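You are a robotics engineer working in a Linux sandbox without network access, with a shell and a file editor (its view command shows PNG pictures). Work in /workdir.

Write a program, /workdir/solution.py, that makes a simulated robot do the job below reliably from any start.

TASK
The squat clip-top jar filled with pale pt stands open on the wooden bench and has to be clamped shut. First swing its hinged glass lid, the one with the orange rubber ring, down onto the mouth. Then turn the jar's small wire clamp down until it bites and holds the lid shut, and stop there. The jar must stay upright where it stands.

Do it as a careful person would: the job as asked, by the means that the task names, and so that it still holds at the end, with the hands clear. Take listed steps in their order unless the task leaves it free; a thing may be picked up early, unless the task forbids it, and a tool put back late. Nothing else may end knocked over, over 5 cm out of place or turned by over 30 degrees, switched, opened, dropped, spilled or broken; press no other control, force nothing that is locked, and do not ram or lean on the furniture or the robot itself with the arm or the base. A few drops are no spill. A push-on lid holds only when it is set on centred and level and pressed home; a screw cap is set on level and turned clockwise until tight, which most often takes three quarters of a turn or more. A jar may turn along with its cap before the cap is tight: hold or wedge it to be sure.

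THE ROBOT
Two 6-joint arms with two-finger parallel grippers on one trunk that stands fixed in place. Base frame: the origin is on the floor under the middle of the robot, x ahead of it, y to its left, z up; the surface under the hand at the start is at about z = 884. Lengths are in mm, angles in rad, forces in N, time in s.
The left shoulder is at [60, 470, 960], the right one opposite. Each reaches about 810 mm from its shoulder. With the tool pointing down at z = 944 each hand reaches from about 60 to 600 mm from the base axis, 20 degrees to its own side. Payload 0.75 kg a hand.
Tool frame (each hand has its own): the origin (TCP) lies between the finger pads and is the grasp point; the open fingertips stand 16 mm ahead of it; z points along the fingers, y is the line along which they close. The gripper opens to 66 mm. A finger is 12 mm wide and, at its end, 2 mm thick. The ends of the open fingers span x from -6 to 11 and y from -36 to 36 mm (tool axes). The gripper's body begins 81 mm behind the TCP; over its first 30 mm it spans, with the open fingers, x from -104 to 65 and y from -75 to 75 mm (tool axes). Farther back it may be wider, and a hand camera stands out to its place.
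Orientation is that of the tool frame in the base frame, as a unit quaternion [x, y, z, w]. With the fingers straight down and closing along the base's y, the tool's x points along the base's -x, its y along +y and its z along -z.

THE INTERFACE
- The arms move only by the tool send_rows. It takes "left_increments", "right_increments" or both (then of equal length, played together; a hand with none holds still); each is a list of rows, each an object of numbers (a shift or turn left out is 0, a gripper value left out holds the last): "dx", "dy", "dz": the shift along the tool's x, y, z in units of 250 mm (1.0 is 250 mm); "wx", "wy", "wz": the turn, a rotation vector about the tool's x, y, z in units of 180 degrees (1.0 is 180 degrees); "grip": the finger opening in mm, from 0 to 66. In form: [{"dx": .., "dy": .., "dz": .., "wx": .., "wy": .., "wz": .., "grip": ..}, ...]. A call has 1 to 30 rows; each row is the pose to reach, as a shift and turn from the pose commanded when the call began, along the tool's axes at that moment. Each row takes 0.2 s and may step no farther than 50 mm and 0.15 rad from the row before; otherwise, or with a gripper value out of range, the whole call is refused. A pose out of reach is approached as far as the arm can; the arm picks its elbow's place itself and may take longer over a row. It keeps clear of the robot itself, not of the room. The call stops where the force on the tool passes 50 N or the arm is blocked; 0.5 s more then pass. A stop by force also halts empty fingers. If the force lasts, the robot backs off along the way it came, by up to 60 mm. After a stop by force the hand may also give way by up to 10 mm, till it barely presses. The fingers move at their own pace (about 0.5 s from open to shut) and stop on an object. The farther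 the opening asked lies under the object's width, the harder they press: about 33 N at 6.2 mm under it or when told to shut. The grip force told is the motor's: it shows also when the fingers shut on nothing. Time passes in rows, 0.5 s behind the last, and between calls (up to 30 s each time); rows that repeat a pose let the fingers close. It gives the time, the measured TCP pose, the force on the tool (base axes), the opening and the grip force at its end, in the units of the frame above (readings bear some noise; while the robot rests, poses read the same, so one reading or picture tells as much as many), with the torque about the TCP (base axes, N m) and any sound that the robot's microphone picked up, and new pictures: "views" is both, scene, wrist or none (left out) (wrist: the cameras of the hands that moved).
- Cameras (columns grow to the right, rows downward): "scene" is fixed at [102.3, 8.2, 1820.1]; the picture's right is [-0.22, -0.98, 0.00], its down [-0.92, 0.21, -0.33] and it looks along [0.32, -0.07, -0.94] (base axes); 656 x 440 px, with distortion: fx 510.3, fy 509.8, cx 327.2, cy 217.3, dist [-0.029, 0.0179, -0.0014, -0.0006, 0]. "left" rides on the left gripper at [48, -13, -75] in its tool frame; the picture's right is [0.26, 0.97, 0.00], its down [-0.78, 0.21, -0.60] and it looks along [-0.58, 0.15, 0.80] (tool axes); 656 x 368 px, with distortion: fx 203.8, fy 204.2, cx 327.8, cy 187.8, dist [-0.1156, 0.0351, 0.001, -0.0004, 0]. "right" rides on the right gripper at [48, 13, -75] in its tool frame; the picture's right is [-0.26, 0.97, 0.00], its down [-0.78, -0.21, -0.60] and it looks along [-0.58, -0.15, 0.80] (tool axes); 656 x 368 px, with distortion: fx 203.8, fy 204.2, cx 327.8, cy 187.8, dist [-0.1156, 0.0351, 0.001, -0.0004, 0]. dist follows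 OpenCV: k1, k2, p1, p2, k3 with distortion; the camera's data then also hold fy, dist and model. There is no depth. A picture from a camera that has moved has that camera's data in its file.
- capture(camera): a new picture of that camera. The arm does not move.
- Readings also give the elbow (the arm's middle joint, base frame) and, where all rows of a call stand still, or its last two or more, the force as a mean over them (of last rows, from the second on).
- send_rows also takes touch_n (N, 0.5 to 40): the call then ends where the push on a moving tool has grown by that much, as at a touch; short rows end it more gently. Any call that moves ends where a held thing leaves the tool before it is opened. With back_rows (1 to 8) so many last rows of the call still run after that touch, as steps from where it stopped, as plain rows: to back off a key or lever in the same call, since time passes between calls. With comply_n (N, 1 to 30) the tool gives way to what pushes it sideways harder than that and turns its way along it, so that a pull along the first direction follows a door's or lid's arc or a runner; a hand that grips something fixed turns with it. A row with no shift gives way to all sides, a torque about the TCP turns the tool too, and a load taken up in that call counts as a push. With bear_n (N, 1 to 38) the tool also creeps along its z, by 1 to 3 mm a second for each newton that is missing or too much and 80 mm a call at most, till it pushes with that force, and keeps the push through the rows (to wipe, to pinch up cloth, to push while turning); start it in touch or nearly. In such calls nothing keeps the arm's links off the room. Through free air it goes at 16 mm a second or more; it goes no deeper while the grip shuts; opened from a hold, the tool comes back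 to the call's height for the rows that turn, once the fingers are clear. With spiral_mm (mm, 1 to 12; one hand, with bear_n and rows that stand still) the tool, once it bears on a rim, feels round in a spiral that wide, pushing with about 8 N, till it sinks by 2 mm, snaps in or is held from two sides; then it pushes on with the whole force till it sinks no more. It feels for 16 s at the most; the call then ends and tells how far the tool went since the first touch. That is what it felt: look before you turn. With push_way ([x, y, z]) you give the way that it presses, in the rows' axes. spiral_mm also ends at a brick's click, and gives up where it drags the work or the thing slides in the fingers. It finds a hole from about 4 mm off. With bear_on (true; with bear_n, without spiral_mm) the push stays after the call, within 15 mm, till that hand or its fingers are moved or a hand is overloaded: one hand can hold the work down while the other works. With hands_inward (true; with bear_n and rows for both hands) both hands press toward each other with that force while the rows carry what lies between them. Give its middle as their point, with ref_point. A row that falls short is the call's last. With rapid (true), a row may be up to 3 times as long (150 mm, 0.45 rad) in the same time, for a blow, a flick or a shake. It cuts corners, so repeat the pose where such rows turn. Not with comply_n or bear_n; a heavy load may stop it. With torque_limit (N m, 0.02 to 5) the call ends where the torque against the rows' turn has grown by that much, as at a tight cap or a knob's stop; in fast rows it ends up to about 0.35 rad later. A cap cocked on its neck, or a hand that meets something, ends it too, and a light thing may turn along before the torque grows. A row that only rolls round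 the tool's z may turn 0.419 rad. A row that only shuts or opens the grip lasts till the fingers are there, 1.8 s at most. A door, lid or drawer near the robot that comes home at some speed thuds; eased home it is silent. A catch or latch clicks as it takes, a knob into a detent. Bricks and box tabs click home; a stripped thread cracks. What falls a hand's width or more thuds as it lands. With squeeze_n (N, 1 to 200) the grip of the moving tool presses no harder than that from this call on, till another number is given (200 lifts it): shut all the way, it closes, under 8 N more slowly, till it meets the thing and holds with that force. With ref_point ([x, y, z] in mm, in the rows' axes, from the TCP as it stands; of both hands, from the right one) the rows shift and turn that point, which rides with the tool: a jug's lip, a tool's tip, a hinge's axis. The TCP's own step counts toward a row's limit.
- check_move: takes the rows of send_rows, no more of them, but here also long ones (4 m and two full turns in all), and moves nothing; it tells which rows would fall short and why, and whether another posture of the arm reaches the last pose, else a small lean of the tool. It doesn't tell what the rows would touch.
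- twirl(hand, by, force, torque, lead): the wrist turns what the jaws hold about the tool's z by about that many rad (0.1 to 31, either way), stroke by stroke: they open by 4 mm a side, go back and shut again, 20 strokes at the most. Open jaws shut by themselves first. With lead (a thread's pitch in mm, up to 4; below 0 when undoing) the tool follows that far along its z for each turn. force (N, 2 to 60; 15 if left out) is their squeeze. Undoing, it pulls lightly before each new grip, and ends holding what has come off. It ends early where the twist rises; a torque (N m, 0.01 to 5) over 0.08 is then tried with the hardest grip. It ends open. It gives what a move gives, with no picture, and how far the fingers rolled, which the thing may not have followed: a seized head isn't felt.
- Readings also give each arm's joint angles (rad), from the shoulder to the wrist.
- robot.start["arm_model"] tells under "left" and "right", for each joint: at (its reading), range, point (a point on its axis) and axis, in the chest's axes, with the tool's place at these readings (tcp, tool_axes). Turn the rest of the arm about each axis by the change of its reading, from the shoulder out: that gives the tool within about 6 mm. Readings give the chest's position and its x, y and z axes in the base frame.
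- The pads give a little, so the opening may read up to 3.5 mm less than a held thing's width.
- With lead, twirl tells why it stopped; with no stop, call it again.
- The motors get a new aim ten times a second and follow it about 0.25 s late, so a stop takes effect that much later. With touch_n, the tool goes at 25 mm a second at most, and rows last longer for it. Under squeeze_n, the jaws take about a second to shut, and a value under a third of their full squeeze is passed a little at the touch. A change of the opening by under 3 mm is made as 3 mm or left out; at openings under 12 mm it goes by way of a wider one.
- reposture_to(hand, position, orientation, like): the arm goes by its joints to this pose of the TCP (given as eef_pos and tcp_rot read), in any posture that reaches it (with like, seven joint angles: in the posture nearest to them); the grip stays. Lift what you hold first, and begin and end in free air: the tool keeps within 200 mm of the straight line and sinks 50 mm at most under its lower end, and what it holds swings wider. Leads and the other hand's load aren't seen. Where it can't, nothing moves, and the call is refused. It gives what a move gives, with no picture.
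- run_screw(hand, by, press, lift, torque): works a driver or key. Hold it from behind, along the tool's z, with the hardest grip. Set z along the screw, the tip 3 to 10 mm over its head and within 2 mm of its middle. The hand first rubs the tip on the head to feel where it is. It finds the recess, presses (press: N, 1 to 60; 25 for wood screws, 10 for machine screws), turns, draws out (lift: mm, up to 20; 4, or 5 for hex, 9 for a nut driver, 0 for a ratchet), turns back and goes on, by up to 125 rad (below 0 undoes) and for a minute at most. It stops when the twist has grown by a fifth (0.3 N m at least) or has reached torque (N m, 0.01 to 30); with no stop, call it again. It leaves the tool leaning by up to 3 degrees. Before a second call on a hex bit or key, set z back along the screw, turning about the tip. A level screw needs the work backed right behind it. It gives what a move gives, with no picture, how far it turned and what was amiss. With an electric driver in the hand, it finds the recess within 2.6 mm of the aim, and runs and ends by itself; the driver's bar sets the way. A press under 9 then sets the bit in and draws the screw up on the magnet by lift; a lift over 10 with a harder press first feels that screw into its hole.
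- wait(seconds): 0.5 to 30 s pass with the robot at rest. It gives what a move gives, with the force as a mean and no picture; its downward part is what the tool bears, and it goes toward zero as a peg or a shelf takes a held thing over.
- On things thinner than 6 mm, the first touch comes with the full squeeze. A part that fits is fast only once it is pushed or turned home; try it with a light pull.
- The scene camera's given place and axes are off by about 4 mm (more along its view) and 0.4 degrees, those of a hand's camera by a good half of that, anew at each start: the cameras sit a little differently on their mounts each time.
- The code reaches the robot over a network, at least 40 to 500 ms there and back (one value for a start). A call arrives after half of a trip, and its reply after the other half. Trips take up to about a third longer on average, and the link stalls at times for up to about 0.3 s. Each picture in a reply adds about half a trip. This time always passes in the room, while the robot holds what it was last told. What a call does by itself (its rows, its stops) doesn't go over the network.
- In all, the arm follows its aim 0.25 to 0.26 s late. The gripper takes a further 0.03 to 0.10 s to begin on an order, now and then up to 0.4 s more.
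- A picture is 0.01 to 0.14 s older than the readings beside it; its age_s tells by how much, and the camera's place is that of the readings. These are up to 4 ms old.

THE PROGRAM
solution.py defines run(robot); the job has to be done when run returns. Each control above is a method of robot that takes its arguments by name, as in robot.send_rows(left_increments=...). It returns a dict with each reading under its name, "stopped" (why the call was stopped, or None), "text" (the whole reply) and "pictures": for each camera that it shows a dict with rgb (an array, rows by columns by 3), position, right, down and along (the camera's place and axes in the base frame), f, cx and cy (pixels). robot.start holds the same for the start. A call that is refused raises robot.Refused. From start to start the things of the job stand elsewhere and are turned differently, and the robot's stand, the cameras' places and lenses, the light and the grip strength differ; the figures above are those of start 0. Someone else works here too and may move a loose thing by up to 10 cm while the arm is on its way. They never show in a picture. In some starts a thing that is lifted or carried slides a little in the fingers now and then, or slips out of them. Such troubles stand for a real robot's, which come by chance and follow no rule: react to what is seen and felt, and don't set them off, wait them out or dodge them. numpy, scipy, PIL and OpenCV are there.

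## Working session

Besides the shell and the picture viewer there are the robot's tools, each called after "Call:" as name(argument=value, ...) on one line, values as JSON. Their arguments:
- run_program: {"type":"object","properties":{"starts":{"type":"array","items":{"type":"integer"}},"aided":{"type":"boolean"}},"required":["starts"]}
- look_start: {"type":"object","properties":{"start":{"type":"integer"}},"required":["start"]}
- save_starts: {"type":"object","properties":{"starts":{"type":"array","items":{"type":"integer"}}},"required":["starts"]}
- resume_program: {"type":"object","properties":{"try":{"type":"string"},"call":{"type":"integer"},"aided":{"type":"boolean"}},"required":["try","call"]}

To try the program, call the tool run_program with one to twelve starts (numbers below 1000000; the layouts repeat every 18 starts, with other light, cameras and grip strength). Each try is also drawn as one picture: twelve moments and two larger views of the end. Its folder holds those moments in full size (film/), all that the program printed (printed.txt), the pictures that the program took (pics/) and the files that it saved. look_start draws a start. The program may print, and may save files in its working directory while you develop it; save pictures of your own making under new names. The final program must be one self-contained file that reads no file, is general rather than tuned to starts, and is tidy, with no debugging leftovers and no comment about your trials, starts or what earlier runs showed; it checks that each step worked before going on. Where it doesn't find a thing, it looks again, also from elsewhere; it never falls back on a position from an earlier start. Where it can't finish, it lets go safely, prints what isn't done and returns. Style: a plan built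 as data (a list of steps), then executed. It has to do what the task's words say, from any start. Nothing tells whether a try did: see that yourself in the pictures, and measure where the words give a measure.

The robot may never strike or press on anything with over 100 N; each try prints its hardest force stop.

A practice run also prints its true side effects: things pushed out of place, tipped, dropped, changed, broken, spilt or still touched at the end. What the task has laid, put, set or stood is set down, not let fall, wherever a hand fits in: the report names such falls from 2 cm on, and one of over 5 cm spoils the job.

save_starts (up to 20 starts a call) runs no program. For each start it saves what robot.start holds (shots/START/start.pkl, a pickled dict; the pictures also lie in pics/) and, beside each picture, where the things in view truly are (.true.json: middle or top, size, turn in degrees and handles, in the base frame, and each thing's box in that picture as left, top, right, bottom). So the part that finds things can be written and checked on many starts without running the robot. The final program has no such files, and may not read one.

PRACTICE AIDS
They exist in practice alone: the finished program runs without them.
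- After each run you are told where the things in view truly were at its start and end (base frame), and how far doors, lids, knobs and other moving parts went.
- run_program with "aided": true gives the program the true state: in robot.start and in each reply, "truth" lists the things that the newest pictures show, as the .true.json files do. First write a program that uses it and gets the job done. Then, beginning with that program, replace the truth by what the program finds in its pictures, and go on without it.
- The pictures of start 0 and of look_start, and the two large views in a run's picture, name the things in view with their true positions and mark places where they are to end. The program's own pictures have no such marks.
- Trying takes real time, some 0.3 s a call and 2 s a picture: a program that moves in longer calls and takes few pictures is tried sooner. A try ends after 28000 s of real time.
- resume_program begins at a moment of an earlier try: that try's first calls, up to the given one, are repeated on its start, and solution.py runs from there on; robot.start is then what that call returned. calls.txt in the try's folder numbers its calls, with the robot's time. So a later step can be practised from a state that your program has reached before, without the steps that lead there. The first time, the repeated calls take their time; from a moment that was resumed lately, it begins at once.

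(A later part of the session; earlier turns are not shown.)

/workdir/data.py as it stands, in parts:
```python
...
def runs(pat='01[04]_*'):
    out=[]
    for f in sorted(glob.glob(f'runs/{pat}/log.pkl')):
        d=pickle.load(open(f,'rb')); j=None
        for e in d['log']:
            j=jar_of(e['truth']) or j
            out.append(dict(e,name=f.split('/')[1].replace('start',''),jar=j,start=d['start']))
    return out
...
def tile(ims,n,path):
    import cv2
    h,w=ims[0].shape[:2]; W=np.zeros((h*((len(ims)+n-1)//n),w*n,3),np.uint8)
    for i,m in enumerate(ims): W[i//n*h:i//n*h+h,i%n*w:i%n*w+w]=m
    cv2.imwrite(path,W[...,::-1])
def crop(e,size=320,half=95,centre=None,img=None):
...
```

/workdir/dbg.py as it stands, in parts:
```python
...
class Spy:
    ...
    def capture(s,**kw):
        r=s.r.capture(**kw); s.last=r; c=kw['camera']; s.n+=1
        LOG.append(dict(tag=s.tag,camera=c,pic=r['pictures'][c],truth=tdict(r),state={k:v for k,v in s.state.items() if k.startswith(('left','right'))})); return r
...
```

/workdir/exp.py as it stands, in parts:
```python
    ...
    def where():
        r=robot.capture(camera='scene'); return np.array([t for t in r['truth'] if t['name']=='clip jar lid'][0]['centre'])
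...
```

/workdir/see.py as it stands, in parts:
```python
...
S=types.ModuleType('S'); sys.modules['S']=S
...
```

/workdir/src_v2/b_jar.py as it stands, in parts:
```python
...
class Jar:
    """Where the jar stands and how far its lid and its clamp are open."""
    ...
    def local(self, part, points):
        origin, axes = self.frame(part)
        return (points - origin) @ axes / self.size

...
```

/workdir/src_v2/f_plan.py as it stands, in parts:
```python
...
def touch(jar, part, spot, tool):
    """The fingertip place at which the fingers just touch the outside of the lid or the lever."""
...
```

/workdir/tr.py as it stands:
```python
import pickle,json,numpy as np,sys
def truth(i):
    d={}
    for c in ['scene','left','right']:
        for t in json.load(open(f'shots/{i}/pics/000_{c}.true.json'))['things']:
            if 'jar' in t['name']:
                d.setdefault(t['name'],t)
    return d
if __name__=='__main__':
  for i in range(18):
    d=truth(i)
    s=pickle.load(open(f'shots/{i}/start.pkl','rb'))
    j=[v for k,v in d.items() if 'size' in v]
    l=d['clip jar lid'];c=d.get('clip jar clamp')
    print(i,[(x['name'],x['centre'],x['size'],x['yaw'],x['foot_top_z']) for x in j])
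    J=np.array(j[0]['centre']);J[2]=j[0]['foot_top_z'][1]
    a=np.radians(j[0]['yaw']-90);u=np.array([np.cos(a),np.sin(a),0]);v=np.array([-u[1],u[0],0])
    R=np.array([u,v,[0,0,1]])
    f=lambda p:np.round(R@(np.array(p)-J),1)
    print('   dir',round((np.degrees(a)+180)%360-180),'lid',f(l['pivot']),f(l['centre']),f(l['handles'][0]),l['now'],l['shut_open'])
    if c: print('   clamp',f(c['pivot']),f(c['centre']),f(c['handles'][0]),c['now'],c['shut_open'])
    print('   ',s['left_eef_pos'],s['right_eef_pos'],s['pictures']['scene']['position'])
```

View /workdir/runs/030_start37/film.png

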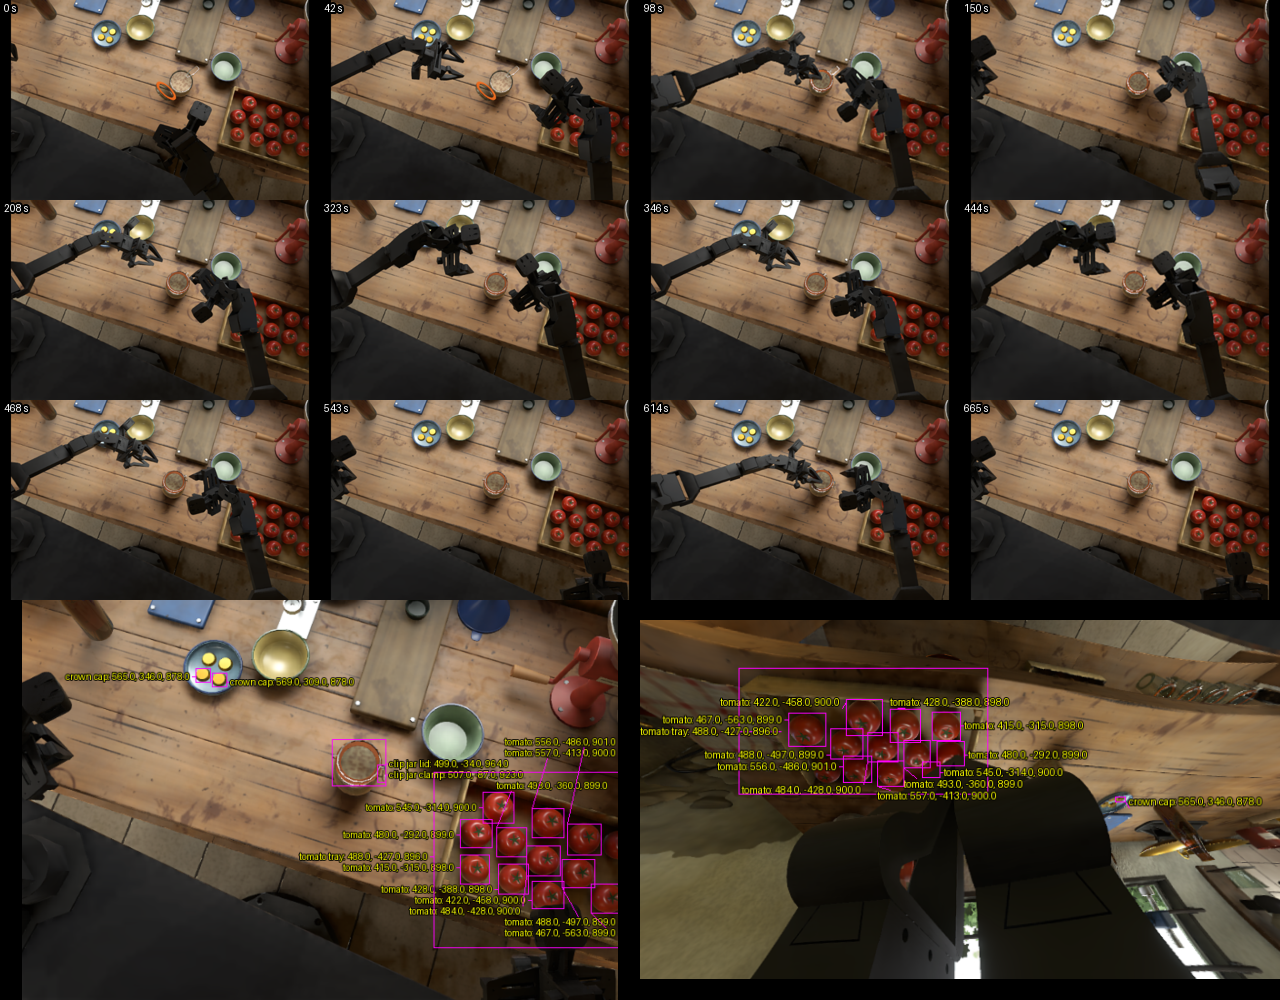

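```bash
cd /workdir && grep -n 'see\|cal\|^[a-z]' runs/030_start37/log.txt | head -52 | cut -c1-170; cat > solution.py <<'E'
def run(robot):
    for c in ('right','left','scene'):
        r=robot.capture(camera=c)
    print({k:v for k,v in robot.start.items() if k.startswith(('left','right'))})
E
cat see.py; sed -n 55,60p runs/030_start37/calls.txt | cut -c1-100
```

```text
1:find_jar
2:   see scene 0.87 0.99 0.95 0.66 0.66 [506. -36. 968.] yaw 67 lid 124 clamp 77 size 0.998 [-0.  0.  0.] [0. 0. 0.]
3:take_bearings
8:   see scene 0.87 0.99 0.95 0.65 0.66 [506. -36. 968.] yaw 67 lid 124 clamp 77 size 0.997 [-0.  0.  0.] [ 0.  0. -0.]
9:   see left 0.78 0.99 0.66 0.46 0.77 [508. -37. 965.] yaw 66 lid 124 clamp 80 size 0.997 [ 1.  4. 21.] [-6.6  3.   1.9]
10:   cal left [-2.7 -1.5  1.2  6.5 -1.5  1.3] [-2.  0.  4.] total [-1.  4. 24.]
11:   see scene 0.87 0.99 0.95 0.65 0.66 [507. -36. 968.] yaw 67 lid 124 clamp 77 size 0.997 [-0.  0.  0.] [ 0. -0. -0.]
12:   see right 0.76 0.97 0.49 0.48 0.67 [504. -38. 966.] yaw 67 lid 124 clamp 79 size 0.997 [2. 0. 4.] [ 0.1  0.8 -1.2]
13:   cal right [-0.2  0.1 -0.5  0.3  0.2  1.2] [3. 2. 3.] total [5. 1. 6.]
14:face_lid
24:   see scene 0.87 0.99 0.95 0.65 0.66 [507. -36. 968.] yaw 67 lid 124 clamp 77 size 0.997 [-0. -0.  0.] [ 0.1 -0.  -0. ]
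25:   see right 0.76 0.97 0.52 0.44 0.66 [504. -37. 966.] yaw 66 lid 124 clamp 80 size 0.998 [1. 0. 2.] [-0.5  0.3 -0.1]
26:   cal right [-0.2  0.4 -1.1  0.1  0.5  1.5] [3. 2. 3.] total [5. 1. 6.]
27:reach_behind_lid
28:   see scene 0.87 0.99 0.95 0.65 0.66 [507. -36. 968.] yaw 67 lid 124 clamp 77 size 0.997 [0. 0. 0.] [ 0.1 -0.  -0. ]
29:   see left 0.79 0.99 0.50 0.55 0.73 [509. -36. 965.] yaw 66 lid 125 clamp 81 size 0.997 [-1. -1.  5.] [-0.2 -0.  -0.6]
30:   cal left [-2.7 -1.5  0.6  6.7 -0.7  1.2] [-3.  0.  4.] total [13. 10. 30.]
34:   see scene 0.86 0.99 0.95 0.62 0.66 [507. -36. 968.] yaw 67 lid 124 clamp 78 size 0.997 [-0.  0.  0.] [ 0. -0. -0.]
35:   see right 0.76 0.97 0.52 0.46 0.66 [504. -37. 966.] yaw 66 lid 124 clamp 81 size 0.997 [1. 1. 2.] [-0.6  0.2  0. ]
36:   cal right [-0.1  0.6 -1.5 -0.1  0.8  1.7] [3. 2. 3.] total [5. 2. 7.]
37:swing_lid
43:   see scene 0.68 0.76 0.70 0.48 0.65 [512. -36. 968.] yaw 67 lid -3 clamp 78 size 0.996 [-0. -0.  2.] [ 0.1 -0.3 -0. ]
44:   see right 0.60 0.69 0.32 0.42 0.76 [508. -38. 970.] yaw 66 lid -0 clamp 84 size 0.998 [ 2.  1. -2.] [ 0.3 -0.7 -0. ]
45:   cal right [-0.1  0.5 -1.2 -0.1  0.4  1.4] [ 5.  3. -3.] total [8. 3. 0.]
46:face_jar
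56:   see scene 0.68 0.76 0.70 0.49 0.63 [514. -36. 968.] yaw 67 lid -3 clamp 80 size 0.996 [-0.  0.  3.] [ 0.  -0.4 -0. ]
57:   see right 0.54 0.72 0.15 0.44 0.48 [513. -38. 965.] yaw 65 lid -1 clamp 84 size 0.997 [-0.  1.  2.] [-0.7 -0.1  0.7]
58:   cal right [ 0.   0.6 -1.6 -0.4  0.6  1.3] [1. 3. 4.] total [4. 5. 7.]
59:   see scene 0.67 0.76 0.70 0.48 0.63 [514. -36. 967.] yaw 66 lid -3 clamp 80 size 0.996 [-0.  0.  3.] [ 0.  -0.4 -0. ]
60:   see left 0.68 0.89 0.26 0.58 0.59 [512. -37. 967.] yaw 67 lid 0 clamp 91 size 0.998 [ 1. -0.  0.] [ 0.  -0.5 -1.2]
61:   cal left [-2.8 -1.2  0.1  6.8 -0.2  0.6] [3. 1. 0.] total [22. 13. 28.]
62:reach_over_lid
66:   see scene 0.61 0.69 0.63 0.42 0.61 [514. -36. 967.] yaw 66 lid -2 clamp 80 size 0.996 [0. 0. 2.] [ 0.  -0.3  0. ]
67:   see right 0.54 0.72 0.16 0.47 0.48 [512. -38. 965.] yaw 66 lid -0 clamp 85 size 0.997 [0. 1. 1.] [-0.4  0.1  0.8]
68:   cal right [ 0.1  0.7 -1.8 -0.5  0.9  1.2] [1. 2. 3.] total [4. 4. 7.]
69:hold_lid
73:lower_clamp
74:   see scene 0.53 0.56 0.65 0.49 0.42 [513. -37. 967.] yaw 66 lid -3 clamp 84 size 0.997 [0. 0. 1.] [-0.  -0.3 -0. ]
75:   see right 0.49 0.64 0.16 0.35 0.51 [513. -40. 967.] yaw 65 lid -1 clamp 86 size 0.998 [-0.  1.  0.] [-0.1  0.   0.5]
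76:   cal right [ 0.1  0.8 -2.  -0.5  1.   1.1] [-0.  3.  1.] total [3. 5. 4.]
84:press_clamp
99:find_jar
100:   see scene 0.62 0.77 0.69 0.54 0.29 [495. -28. 965.] yaw -97 lid 3 clamp 79 size 0.992 [-0.  0.  1.] [ 0.  -0.1  0. ]
101:   see scene 0.63 0.76 0.65 0.53 0.43 [500. -28. 967.] yaw 73 lid -4 clamp 7 size 0.997 [ 0. -0.  1.] [ 0.  -0.3 -0.1]
102:take_bearings
109:   see scene 0.64 0.76 0.65 0.53 0.44 [500. -27. 967.] yaw 73 lid -2 clamp 7 size 0.996 [ 0. -0.  1.] [ 0.1 -0.3 -0. ]
110:   see left 0.54 0.75 0.33 0.61 0.26 [502. -27. 964.] yaw 72 lid -1 clamp 2 size 0.997 [ 0.  1. 12.] [-5.3  2.7  4.3]
111:   cal left [-1.3 -1.6  1.4  3.3 -1.9  4.1] [-3. -1.  4.] total [-2. -0. 15.]
112:   see scene 0.63 0.76 0.65 0.53 0.43 [499. -28. 967.] yaw 73 lid -3 clamp 7 size 0.996 [0. 0. 1.] [ 0.1 -0.3 -0. ]
113:   see right 0.59 0.73 0.53 0.24 0.61 [496. -26. 966.] yaw 71 lid -3 clamp 7 size 0.997 [ 3. -2.  3.] [ 0.  -0.2 -0.3]
114:   cal right [-0.4 -0.1 -0.1  0.1 -0.2 -0.1] [ 5. -2.  2.] total [ 7. -4.  4.]
115:face_jar
import types,sys
S=types.ModuleType('S'); sys.modules['S']=S
import glob
exec(''.join(open(f).read() for f in sorted(glob.glob('src/[a-f]_*.py'))),S.__dict__)
from data import *
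import cv2
def pic_of(e,hand=None):
    if e['camera']=='scene': return S.Picture(e['pic'])
    c=S.Chain(e['start'],e['camera']); q=np.array(e['state'][e['camera']+'_joint angles'])[S.JOINTS]; e['tip'],e['tool'],pts,e['axes']=c.links(q); e['q']=q; e['pts']=pts
    h=e['hand']=hand or S.Hand(e['start'],e['camera']); h.read(e['state']); return S.Picture(e["pic"],h)
def draw(e,s,size=300,half=100):
    im,M=crop(e,size,half); p=s.pixels().mean(0)@M[:,:2].T+M[:,2]
    for (x,y),n in zip(p,S.LINE_NAMES):
        if abs(x)+abs(y)<1e4: cv2.circle(im,(int(x*16),int(y*16)),14,dict(ring=(0,255,255),pate=(255,0,255),neck=(0,0,255),lever=(0,255,0)).get(n,(255,255,0)),-1,cv2.LINE_AA,4)
    return im
def wrap(a): return (np.degrees(a)+180)%360-180
def desc(e,s):
    j=e['jar']; return '%s %s %s d%s yaw %.0f lid %.0f cl %.0f sz %.3f sc %.2f %s'%(e['name'],e['tag'],e['camera'][0],(s.jar.mouth-j['mouth']).round().astype(int),wrap(s.jar.yaw-j['yaw']),np.degrees(s.jar.lid),np.degrees(s.jar.clamp),s.jar.size,s.score,' '.join('%.2f'%v for v in s.support().values()))
55 124.5 s send_rows
56 126.4 s send_rows
57 128.3 s send_rows
58 130.2 s send_rows
59 132.0 s send_rows
60 133.9 s send_rows
```

Call:
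resume_program(try="030_start37", call=58)

```text
start 37: the program ran to its end; ended at 132 s after 3 calls; force stops 0; side effects: terrine/lid is still touched; terrine/clamp is still touched; picture: runs/031_start37/film.png
truly, at the start (base frame, mm): clip jar lid middle [429.0, -6.0, 995.0], turned to 125.0 degrees (shut 0.0, open 125.0); clip jar clamp middle [569.0, -69.0, 940.0], turned to 80.0 degrees (shut 0.0, open 80.0); tomato middle [415.0, -315.0, 898.0], turned -121.0 degrees; pork pate clip jar middle [506.0, -40.0, 913.0], turned 66.0 degrees; juice bottle middle [568.0, 600.0, 983.0], turned -157.0 degrees; tomato middle [480.0, -292.0, 899.0], turned -91.0 degrees; tomato middle [428.0, -388.0, 898.0], turned 10.0 degrees; crown cap middle [565.0, 346.0, 878.0], turned -173.0 degrees; tomato middle [493.0, -360.0, 899.0], turned 176.0 degrees; crown capper ram middle [715.0, 466.0, 1200.0], slid to -0.0 (shut 0.0, open 42.0); crown cap middle [569.0, 309.0, 878.0], turned -173.0 degrees; tomato middle [545.0, -314.0, 900.0], turned 17.0 degrees; crown cap dish middle [585.0, 330.0, 880.0], turned -173.0 degrees; crown cap middle [601.0, 350.0, 878.0], turned -173.0 degrees; crown cap middle [606.0, 313.0, 878.0], turned -173.0 degrees; tomato middle [422.0, -458.0, 900.0], turned -169.0 degrees
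truly, at the end (base frame, mm): clip jar lid middle [504.0, -40.0, 964.0], turned to -0.0 degrees (shut 0.0, open 125.0); clip jar clamp middle [555.0, -63.0, 923.0], turned to 12.6 degrees (shut 0.0, open 80.0); pork pate clip jar middle [504.0, -40.0, 913.0], turned 66.0 degrees; kernel bowl middle [645.0, -177.0, 894.0], turned -173.0 degrees; tomato middle [480.0, -292.0, 899.0], turned -91.0 degrees; tomato middle [545.0, -314.0, 900.0], turned 17.0 degrees; tomato middle [415.0, -315.0, 898.0], turned -121.0 degrees; tomato middle [493.0, -360.0, 899.0], turned 176.0 degrees; stoned cherry dish middle [660.0, 208.0, 889.0], turned -173.0 degrees; tomato middle [557.0, -413.0, 900.0], turned 58.0 degrees; tomato middle [428.0, -388.0, 898.0], turned 10.0 degrees; tomato mill crank middle [825.0, -295.0, 955.0], turned to -0.0 degrees (shut 0.0, open 360.0); crown cap middle [569.0, 309.0, 878.0], turned -173.0 degrees; tomato tray middle [488.0, -427.0, 896.0], turned -83.0 degrees; tomato middle [484.0, -428.0, 900.0], turned -51.0 degrees; walnut cracker lever middle [875.0, -9.0, 1104.0], turned to -0.0 degrees (shut 0.0, open 77.0)
truly, parts that move: clip jar lid turns from 0 (shut) to 125 (open) degrees: 125 at the start, -0 to 125 on the way, -0 at the end; clip jar clamp turns from 0 (shut) to 80 (open) degrees: 80 at the start, 12.6 to 80 on the way, 12.6 at the end; crown capper ram slides from 0 (shut) to 42 (open) mm: -0 at the start, -0 to -0 on the way, -0 at the end; walnut cracker lever turns from 0 (shut) to 77 (open) degrees: -0 at the start, -0 to -0 on the way, -0 at the end; tomato mill crank turns from 0 (shut) to 360 (open) degrees: -0 at the start, -0 to -0 on the way, -0 at the end
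{'left_eef_pos': [482.8, -41.1, 966.4], 'left_tcp_rot': [-0.046, 0.888, -0.454, 0.06], 'left_ft_force': [-3.5, 1.3, 30.2], 'left_torque': [-0.23, 0.35, -0.34], 'left_finger_gap': 0.0, 'left_gripper_force': 21.6, 'left_joint angles': [0.73, 0.686, 0.0, 1.129, 0.883, 0.7, 0.318], 'left_elbow': [236.2, 313.0, 1155.2], 'right_eef_pos': [564.3, -75.2, 930.3], 'right_tcp_rot': [0.934, -0.14, 0.027, -0.327], 'right_ft_force': [-15.4, -19.3, -2.1], 'right_torque': [0.0, -0.27, -0.1], 'right_finger_gap': 0.0, 'right_gripper_force': 24.0, 'right_joint angles': [0.522, 0.777, 0.0, 0.946, 0.565, 1.002, -2.532], 'right_elbow': [279.1, -344.2, 1132.1], "left joints allow a turn about the tool's z of": [3.316, -2.618], "right joints allow a turn about the tool's z of": [5.585, -0.524]}
```

```bash
cd /workdir && ls runs/031_start37/pics runs/031_start37/film | head -30; python3 - <<'E'
import cv2,glob,numpy as np
fs=sorted(glob.glob('runs/031_start37/pics/*.png'))
ims={f.split('_')[-1][:-4]:cv2.imread(f) for f in fs}
a=cv2.resize(ims['right'][0:260,200:480],None,fx=2.6,fy=2.6,interpolation=cv2.INTER_CUBIC)
b=cv2.resize(ims['left'][0:260,150:430],None,fx=2.6,fy=2.6,interpolation=cv2.INTER_CUBIC)
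cv2.imwrite('v.png',np.hstack([a,b]))
E
```

```text
runs/031_start37/film:
00_0s.png
01_19s.png
02_31s.png
03_42s.png
04_60s.png
05_65s.png
06_83s.png
07_88s.png
08_103s.png
09_119s.png
10_126s.png
11_132s.png

runs/031_start37/pics:
076_right.json
076_right.png
077_left.json
077_left.png
078_scene.json
078_scene.png
```

View /workdir/v.png

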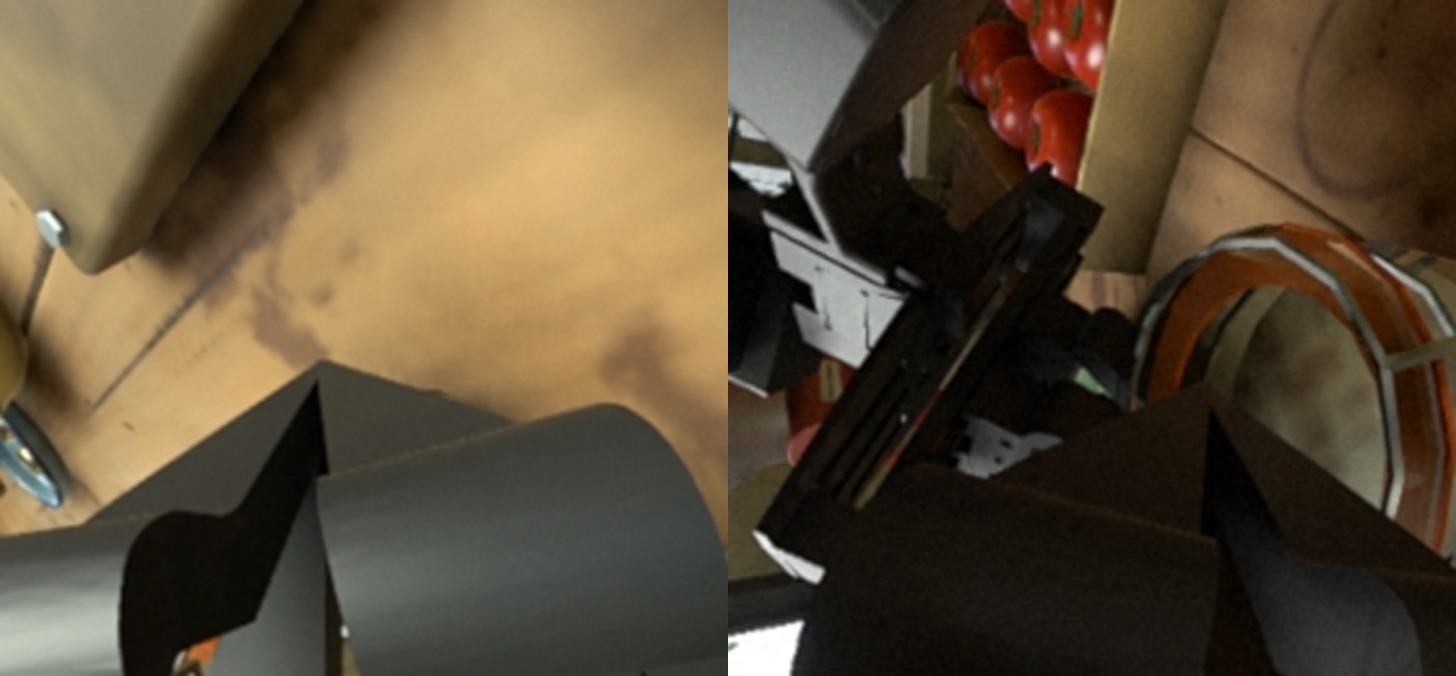

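```bash
cd /workdir && export OMP_NUM_THREADS=1 && cat > t21.py <<'E'
import pickle,glob,sys,numpy as np,re
from scipy.spatial.transform import Rotation as R
for f in sorted(glob.glob(f'runs/{sys.argv[1]}*/log.pkl'),key=lambda f:int(f.split('start')[1].split('/')[0])):
    d=pickle.load(open(f,'rb')); st=d['states']; out=[]
    last=None
    for i,(tag,s,tr,jar,offs,w) in enumerate(st):
        if tag=='press_clamp' and st[i-1][0]!='press_clamp':
            j=tr.get('pork pate clip jar'); 
            if not j: continue
            yaw=np.radians(j['yaw']-90); W=R.from_rotvec([0,0,yaw]).as_matrix(); m=np.array(j['centre'])+[0,0,42]
            T=R.from_quat(s[w+'_tcp_rot']).as_matrix(); tip=np.array(s[w+'_eef_pos'])+16*T[:,2]
            h='left' if w=='right' else 'right'; H=R.from_quat(s[h+'_tcp_rot']).as_matrix()
            n=0
            while i+n<len(st) and st[i+n][0]=='press_clamp' and st[i+n][2].get('clip jar clamp',{}).get('now',9)>1: n+=1
            print(f.split('start')[1].split('/')[0],w[0],'front in tool',(T.T@W[:,0]).round(2),'z in jar',(W.T@T[:,2]).round(2),'readtip',((tip-m)@W).round(),'up in holder',H[2].round(2),'zerr %.0f'%(jar['mouth'][2]-m[2]),'n',n,'c',st[i][2]['clip jar clamp']['now'])
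            break
E
python3 t21.py 028; python3 t21.py 030; python3 - <<'E'
import cv2
a=cv2.imread('/workdir/runs/031_start37/pics/078_scene.png')
cv2.imwrite('/workdir/v.png',cv2.resize(a[110:250,310:490],None,fx=5,fy=5,interpolation=cv2.INTER_CUBIC))
E
```

```text
18 l front in tool [-0.11  0.87 -0.48] z in jar [-0.48  0.13 -0.87] readtip [ 58.   2. -48.] up in holder [-0.44  0.32 -0.84] zerr -2 n 2 c 6.2
19 r front in tool [ 0.92 -0.38 -0.1 ] z in jar [-0.1   0.62 -0.78] readtip [ 68.  -0. -42.] up in holder [-0.08 -0.81 -0.58] zerr 7 n 3 c 6.0
25 r front in tool [ 0.95 -0.16 -0.26] z in jar [-0.26  0.55 -0.79] readtip [ 59.   4. -46.] up in holder [-0.23  0.5  -0.84] zerr 0 n 6 c 6.4
27 l front in tool [ 0.73  0.51 -0.45] z in jar [-0.45 -0.28 -0.85] readtip [ 62.   3. -49.] up in holder [ 0.03 -0.86 -0.51] zerr 4 n 3 c 5.8
28 r front in tool [ 0.88  0.2  -0.44] z in jar [-0.44  0.43 -0.79] readtip [ 59.   7. -47.] up in holder [-0.3   0.46 -0.84] zerr -1 n 4 c 6.2
29 l front in tool [-0.04  0.87 -0.49] z in jar [-0.49  0.17 -0.86] readtip [ 58.   7. -49.] up in holder [-0.46  0.18 -0.87] zerr -4 n 4 c 6.1
30 r front in tool [ 0.25 -0.94 -0.21] z in jar [-0.21  0.62 -0.75] readtip [ 66.  -4. -40.] up in holder [-0.03  0.86 -0.51] zerr -0 n 8 c 6.4
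31 r front in tool [ 0.43 -0.78 -0.45] z in jar [-0.45  0.25 -0.86] readtip [ 55.   1. -47.] up in holder [-0.01 -0.84 -0.54] zerr 7 n 1 c 3.4
32 r front in tool [-0.86  0.23 -0.45] z in jar [-0.45 -0.14 -0.88] readtip [ 65.   6. -48.] up in holder [-0.55 -0.01 -0.83] zerr 1 n 6 c 6.1
33 l front in tool [ 0.84  0.35 -0.4 ] z in jar [-0.4   0.33 -0.85] readtip [ 61.  -3. -38.] up in holder [ 0.35  0.34 -0.87] zerr 5 n 6 c 6.9
34 l front in tool [ 0.93 -0.04 -0.36] z in jar [-0.36 -0.49 -0.8 ] readtip [ 58.   1. -54.] up in holder [-0.21 -0.46 -0.86] zerr 7 n 4 c 6.5
35 l front in tool [ 0.89 -0.25 -0.37] z in jar [-0.37 -0.3  -0.88] readtip [ 62.  -5. -57.] up in holder [ 0.04  0.85 -0.52] zerr 4 n 4 c 6.0
36 l front in tool [-0.11  0.87 -0.48] z in jar [-0.48  0.13 -0.86] readtip [ 57.   3. -52.] up in holder [-0.45  0.31 -0.84] zerr -1 n 2 c 6.0
37 r front in tool [ 0.99  0.11 -0.08] z in jar [-0.08  0.61 -0.79] readtip [ 69.   2. -38.] up in holder [-0.06 -0.81 -0.58] zerr 12 n 12 c 15.5
38 l front in tool [-0.4   0.91 -0.1 ] z in jar [-0.1  -0.67 -0.74] readtip [ 60.  -1. -57.] up in holder [-0.47  0.26 -0.84] zerr -3 n 5 c 6.4
39 l front in tool [-0.69  0.52 -0.5 ] z in jar [-0.5  -0.17 -0.85] readtip [ 61.  -2. -49.] up in holder [-0.46  0.25 -0.85] zerr 2 n 1 c 3.2
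40 l front in tool [ 0.87 -0.15 -0.47] z in jar [-0.47 -0.41 -0.78] readtip [ 61.  -0. -47.] up in holder [-0.49  0.27 -0.83] zerr -0 n 4 c 6.9
41 l front in tool [-0.8  -0.37 -0.47] z in jar [-0.47  0.36 -0.81] readtip [ 63. -13. -49.] up in holder [-0.38 -0.01 -0.92] zerr 8 n 2 c 4.6
42 l front in tool [-0.77 -0.46 -0.44] z in jar [-0.44  0.17 -0.88] readtip [ 64.   3. -57.] up in holder [-0.57  0.04 -0.82] zerr -1 n 1 c 2.8
43 r front in tool [ 0.95 -0.17 -0.26] z in jar [-0.26  0.55 -0.8 ] readtip [ 60.   6. -52.] up in holder [-0.24  0.49 -0.83] zerr 1 n 7 c 6.1
44 l front in tool [0.85 0.52 0.09] z in jar [ 0.09 -0.65 -0.75] readtip [ 68. -10. -58.] up in holder [ 0.04  0.92 -0.39] zerr 12 n 5 c 6.5
45 l front in tool [ 0.74  0.5  -0.45] z in jar [-0.45 -0.29 -0.85] readtip [ 62.   0. -43.] up in holder [ 0.01 -0.86 -0.5 ] zerr 5 n 4 c 6.6
46 r front in tool [ 0.87  0.22 -0.44] z in jar [-0.44  0.42 -0.79] readtip [ 59.   2. -51.] up in holder [-0.3   0.45 -0.84] zerr -2 n 3 c 5.5
47 l front in tool [-0.06  0.87 -0.49] z in jar [-0.49  0.16 -0.86] readtip [ 59.   3. -51.] up in holder [-0.44  0.19 -0.88] zerr -1 n 4 c 5.8
```

View /workdir/v.png

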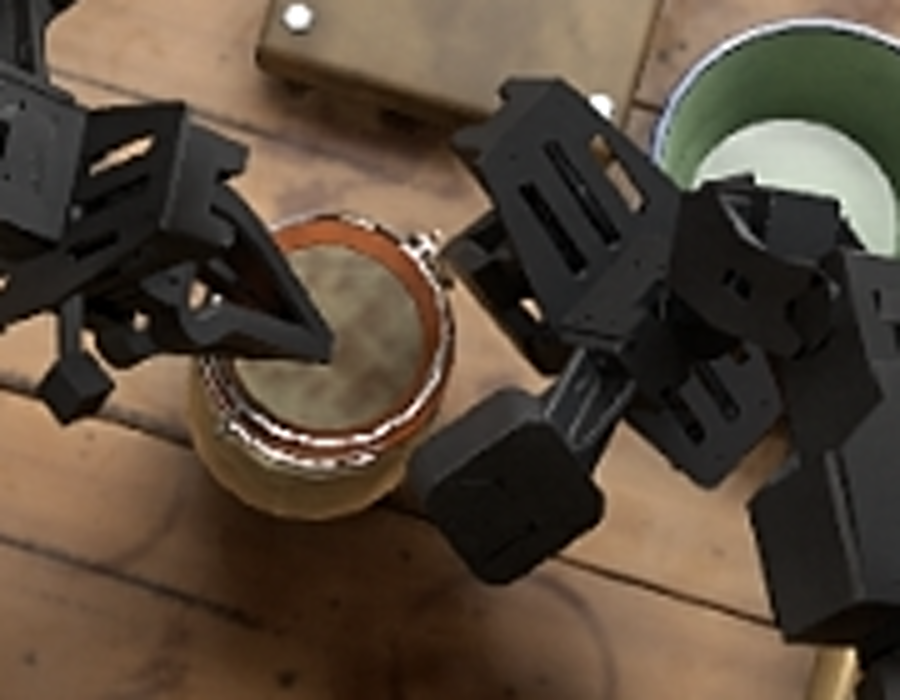

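```bash
cd /workdir && awk '/^[a-z]/{printf "\n%s:",substr($1,1,10)} /see /{match($0,/yaw [-0-9]+ lid [-0-9]+ clamp [-0-9]+/); s=substr($0,RSTART,RLENGTH); gsub(/yaw |lid [-0-9]+ clamp /,"",s); printf " %s%s(%s L%s)",substr($2,1,1),substr($3,2),s,substr($7,2)} /yaw [-0-9]+ tilt/{match($0,/yaw [-0-9]+ tilt/); t=substr($0,RSTART+4,RLENGTH-9); if(t!=last) printf " TRUE%s",t; last=t}' runs/030_start37/log.txt | sed -n '11,60p' | grep -v ':$'
```

```text
press_clam: TRUE65 TRUE66 TRUE67
find_jar: s.62(-97 79 L.29) s.63(73 7 L.43)
take_beari: s.64(73 7 L.44) l.54(72 2 L.26) s.63(73 7 L.43) r.59(71 7 L.61)
face_jar: s.62(72 7 L.35) r.59(70 7 L.79) s.63(71 7 L.40) l.59(69 3 L.32)
reach_over: s.58(71 7 L.41) r.61(69 7 L.78)
lower_clam: s.50(71 12 L.33) r.55(69 8 L.78)
press_clam: TRUE68 TRUE69 TRUE67
find_jar: s.57(-72 106 L.23) s.58(83 10 L.47) l.50(-177 80 L.24) l.52(69 13 L.21) s.56(-72 105 L.24) s.57(83 11 L.46)
take_beari: s.62(84 11 L.48) l.47(83 1 L.21) s.62(84 10 L.48) r.57(83 2 L.53)
face_jar: s.62(84 10 L.47) r.67(83 -0 L.81) s.62(84 10 L.47) l.57(83 -5 L.15)
reach_over: s.55(84 9 L.46) r.60(83 -12 L.49)
lower_clam: s.44(83 -14 L.08) r.61(83 -8 L.73)
press_clam: TRUE62 TRUE50 TRUE49
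find_jar: s.62(-74 94 L.32) s.65(89 11 L.50)
take_beari: s.65(90 11 L.52) l.50(89 1 L.24) s.65(89 11 L.51) r.57(89 12 L.54)
face_jar: s.66(90 11 L.52) r.57(89 4 L.47) s.66(90 11 L.53) l.55(89 3 L.14)
reach_over: s.60(90 11 L.52) r.59(90 4 L.53)
lower_clam: s.51(91 -4 L.15) r.54(91 -10 L.60) TRUE48
press_clam: TRUE47 TRUE45 TRUE38 TRUE13 TRUE12
find_jar: s.61(-77 95 L.36) s.64(94 12 L.45)
take_beari: s.65(94 12 L.50) l.49(94 -3 L.23) s.59(93 -8 L.22) r.51(94 -5 L.18)
face_jar: s.60(93 -8 L.23) r.58(93 -8 L.39) s.60(93 -8 L.23) l.59(94 -2 L.24)
reach_over: s.59(95 12 L.47) r.59(94 -8 L.38)
put_back: TRUE11
lower_clam: s.46(93 -8 L.18) r.54(94 -9 L.40)
press_clam: TRUE10 TRUE9
```

```bash
cd /workdir && cat t18.py; cat data.py
```

```text
from see import *
from dataclasses import replace
from multiprocessing import Pool
np.set_printoptions(precision=2,suppress=True,linewidth=200,formatter={'float':lambda x:'%.2f'%x})
E=shots()
def low(h,j,way,t):
    b=h.chain.balls(h.chain.posture(np.vstack([way(j,t),S.view_point(j,t)]),t)); z=b[...,2]-S.RADII-j.bench
    return z[S.length((b-j.mouth)[...,:2])>120].min(), h.chain.slack(h.chain.posture(way(j,t),t)).min(), (b[...,0]+S.RADII).max()
def one(i):
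    e=E[i]; H=[S.Hand(e['start'],k) for k in S.SIDES]; j0=S.Jar(**e['jar']); j=replace(j0,lid=0)
    w,l=S.choose_lid_stance(H,j0); (p,a),(h,b)=S.choose_clamp_stances(H,j)
    qa=p.chain.posture(S.clamp_way(j,a)[-1],a); qb=h.chain.posture(S.hold_way(j,b)[-1],b)
    return '%s %d,%d y%d'%(e['name'],*j.mouth[:2],wrap(j.yaw))+' L%s %.2f'%(w.side[0],-l[:,2]@j0.frame('lid')[1][:,2])+' %d %.2f %d'%low(w,j0,S.lid_way,l)+' P%s%s'%(p.side[0],np.abs(j.front@a))+' %d %.2f %d'%low(p,j,S.clamp_way,a)+' H%s'%np.abs(b[2])+' %d %.2f %d'%low(h,j,S.hold_way,b)+' ap %d'%S.distance_between(p.chain.balls(qa),h.chain.balls(qb))
for t in Pool().map(one,range(len(E))): print(t.replace('0.','.'))
import pickle,glob,numpy as np
from tr import truth
def jar_of(d):
    if 'pork pate clip jar' in d:
        j=d['pork pate clip jar']; m=np.array([*j['centre'][:2],j['foot_top_z'][1]]); yaw=np.radians(j['yaw']-90)
    elif 'clip jar lid' in d:
        l=d['clip jar lid']; yaw=np.arctan2(l['axis'][1],l['axis'][0])+np.pi/2; m=np.array(l['pivot'])+[50*np.cos(yaw),50*np.sin(yaw),-2]
    else: return None
    if 'clip jar lid' in d: l=d['clip jar lid']; yaw=np.arctan2(l['axis'][1],l['axis'][0])+np.pi/2
    return dict(mouth=m,yaw=yaw,lid=np.radians(d.get('clip jar lid',{}).get('now',0)),clamp=np.radians(d.get('clip jar clamp',{}).get('now',80)))
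def runs(pat='01[04]_*'):
    out=[]
    for f in sorted(glob.glob(f'runs/{pat}/log.pkl')):
        d=pickle.load(open(f,'rb')); j=None
        for e in d['log']:
            j=jar_of(e['truth']) or j
            out.append(dict(e,name=f.split('/')[1].replace('start',''),jar=j,start=d['start']))
    return out
def shots(cams=('scene',)):
    out=[]
    for i in sorted(int(f.split('/')[1]) for f in glob.glob('shots/*/start.pkl')):
        s=pickle.load(open(f'shots/{i}/start.pkl','rb'))
        for c in cams: out.append(dict(name=str(i),tag='start',camera=c,pic=s['pictures'][c],state=s,start=s,jar=jar_of(truth(i))))
    return out
def tile(ims,n,path):
    import cv2
    h,w=ims[0].shape[:2]; W=np.zeros((h*((len(ims)+n-1)//n),w*n,3),np.uint8)
    for i,m in enumerate(ims): W[i//n*h:i//n*h+h,i%n*w:i%n*w+w]=m
    cv2.imwrite(path,W[...,::-1])
def crop(e,size=320,half=95,centre=None,img=None):
    import cv2
    from cam import proj
    j=e['jar'];u=np.array([np.cos(j['yaw']),np.sin(j['yaw']),0]); c=j['mouth']+(-20*u if j['lid']>1 else 15*u-[0,0,20])
    p=proj(e['pic'],c); r=half*e['pic']['f']/np.linalg.norm(c-e['pic']['position']); k=size/2/r
    M=np.array([[k,0,size/2-k*p[0]],[0,k,size/2-k*p[1]]])
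    im=cv2.warpAffine(np.ascontiguousarray(e['pic']['rgb'] if img is None else img),M,(size,size),flags=cv2.INTER_CUBIC)
    cv2.putText(im,e['name']+' '+e['tag'],(2,12),0,.45,(0,255,0)); return im,M
```

```bash
cd /workdir && export OMP_NUM_THREADS=1 && cat > t22.py <<'E'
from see import *
E=[e for e in runs('030_start37') if e['camera']!='scene' and e['tag'] in('face_jar','take_bearings')]
ims=[]
for e in E[4:12]:
    im,M=crop(e,380,75); ims.append(im)
tile(ims,4,'v.png')
E
python3 t22.py
```

```text
(no output)
```

View /workdir/v.png

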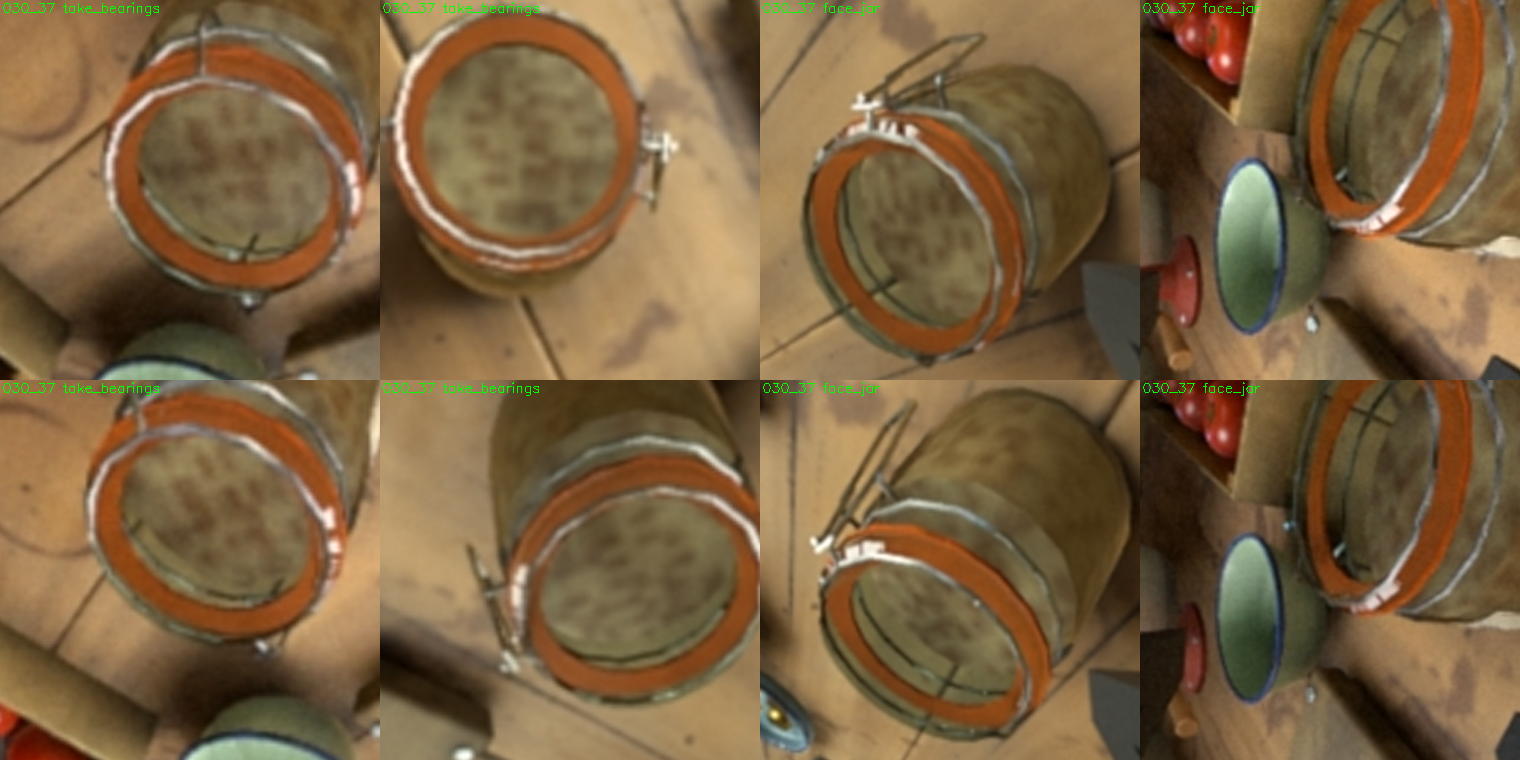

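```bash
cd /workdir && export OMP_NUM_THREADS=1 && cat > t21.py <<'E'
from see import *
import pickle,glob,sys,numpy as np,re
from scipy.spatial.transform import Rotation as R
HULL=np.array([[i*(6+.24*d),j*(2+.3*d),-d] for d in range(0,71,2) for i in np.linspace(-1,1,9) for j in np.linspace(-1,1,9) if max(abs(i),abs(j))==1])
def marg(T,dy=0,dz=0):
    j=S.Jar(np.zeros(3),0.,0.,0.07); tip=S.touch(j,'clamp',S.PIVOT+[4,0,-32.5],T); p=j.local('clamp',tip+HULL@T.T)+[0,dy,dz]
    over=(abs(p[:,1])<10)&(p[:,2]>-53)&(p[:,2]<0); k=np.argmin(np.where(over,p[:,0],99)); up=over&(p[:,2]>-14-15)
    return -14-p[k,2], np.where(up,p[:,0],99).min()-p[k,0]
rows={}
for f in sum([glob.glob(f'runs/{a}*/log.pkl') for a in sys.argv[1:]],[]):
    d=pickle.load(open(f,'rb')); st=d['states']; out=[]
    for i,(tag,s,tr,jar,offs,w) in enumerate(st):
        if tag=='press_clamp' and st[i-1][0]!='press_clamp':
            j=tr.get('pork pate clip jar'); 
            if not j: continue
            yaw=np.radians(j['yaw']-90); W=R.from_rotvec([0,0,yaw]).as_matrix()
            T=W.T@R.from_quat(s[w+'_tcp_rot']).as_matrix()
            n=0
            while i+n<len(st) and st[i+n][0]=='press_clamp' and st[i+n][2].get('clip jar clamp',{}).get('now',9)>1: n+=1
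            k=int(f.split('start')[1].split('/')[0])
            rows.setdefault(k%18,[]).append('%d %s arm%.0f m%.0f n%d'%(k,str((T[0]*100).round().astype(int).tolist()).replace(' ',''),*marg(T),n))
            break
for k in sorted(rows): print(k,':',' | '.join(rows[k]))
E
python3 t21.py 026 028 030
```

```text
0 : 18 [73,32,-61] arm31 m7 n2 | 18 [-11,87,-48] arm34 m5 n2 | 36 [-11,87,-48] arm33 m5 n2
1 : 19 [99,11,-9] arm5 m0 n11 | 19 [92,-38,-10] arm25 m2 n3 | 37 [99,11,-8] arm5 m0 n12
2 : 20 [91,41,-9] arm25 m2 n5 | 38 [-40,91,-10] arm31 m3 n5
3 : 21 [48,64,-60] arm31 m6 n4 | 39 [-69,52,-50] arm33 m5 n1
4 : 22 [87,-15,-47] arm32 m5 n0 | 40 [87,-15,-47] arm32 m5 n4
5 : 41 [-80,-37,-47] arm33 m4 n2
6 : 24 [88,19,-45] arm32 m5 n3 | 42 [-77,-46,-44] arm33 m4 n1
7 : 25 [95,-16,-26] arm34 m3 n6 | 43 [95,-17,-26] arm34 m2 n7
8 : 44 [85,52,9] arm22 m1 n5
9 : 27 [73,51,-45] arm32 m3 n3 | 45 [74,50,-45] arm32 m4 n4
10 : 28 [88,20,-44] arm32 m4 n4 | 46 [87,22,-44] arm32 m4 n3
11 : 29 [-4,87,-49] arm33 m5 n4 | 47 [-6,87,-49] arm33 m5 n4
12 : 30 [25,-94,-21] arm6 m0 n8
13 : 31 [43,-78,-45] arm32 m3 n1
14 : 32 [-86,23,-45] arm33 m4 n6
15 : 33 [84,35,-40] arm33 m3 n6
16 : 34 [93,-4,-36] arm32 m3 n4
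17 : 35 [89,-25,-37] arm33 m3 n4
```

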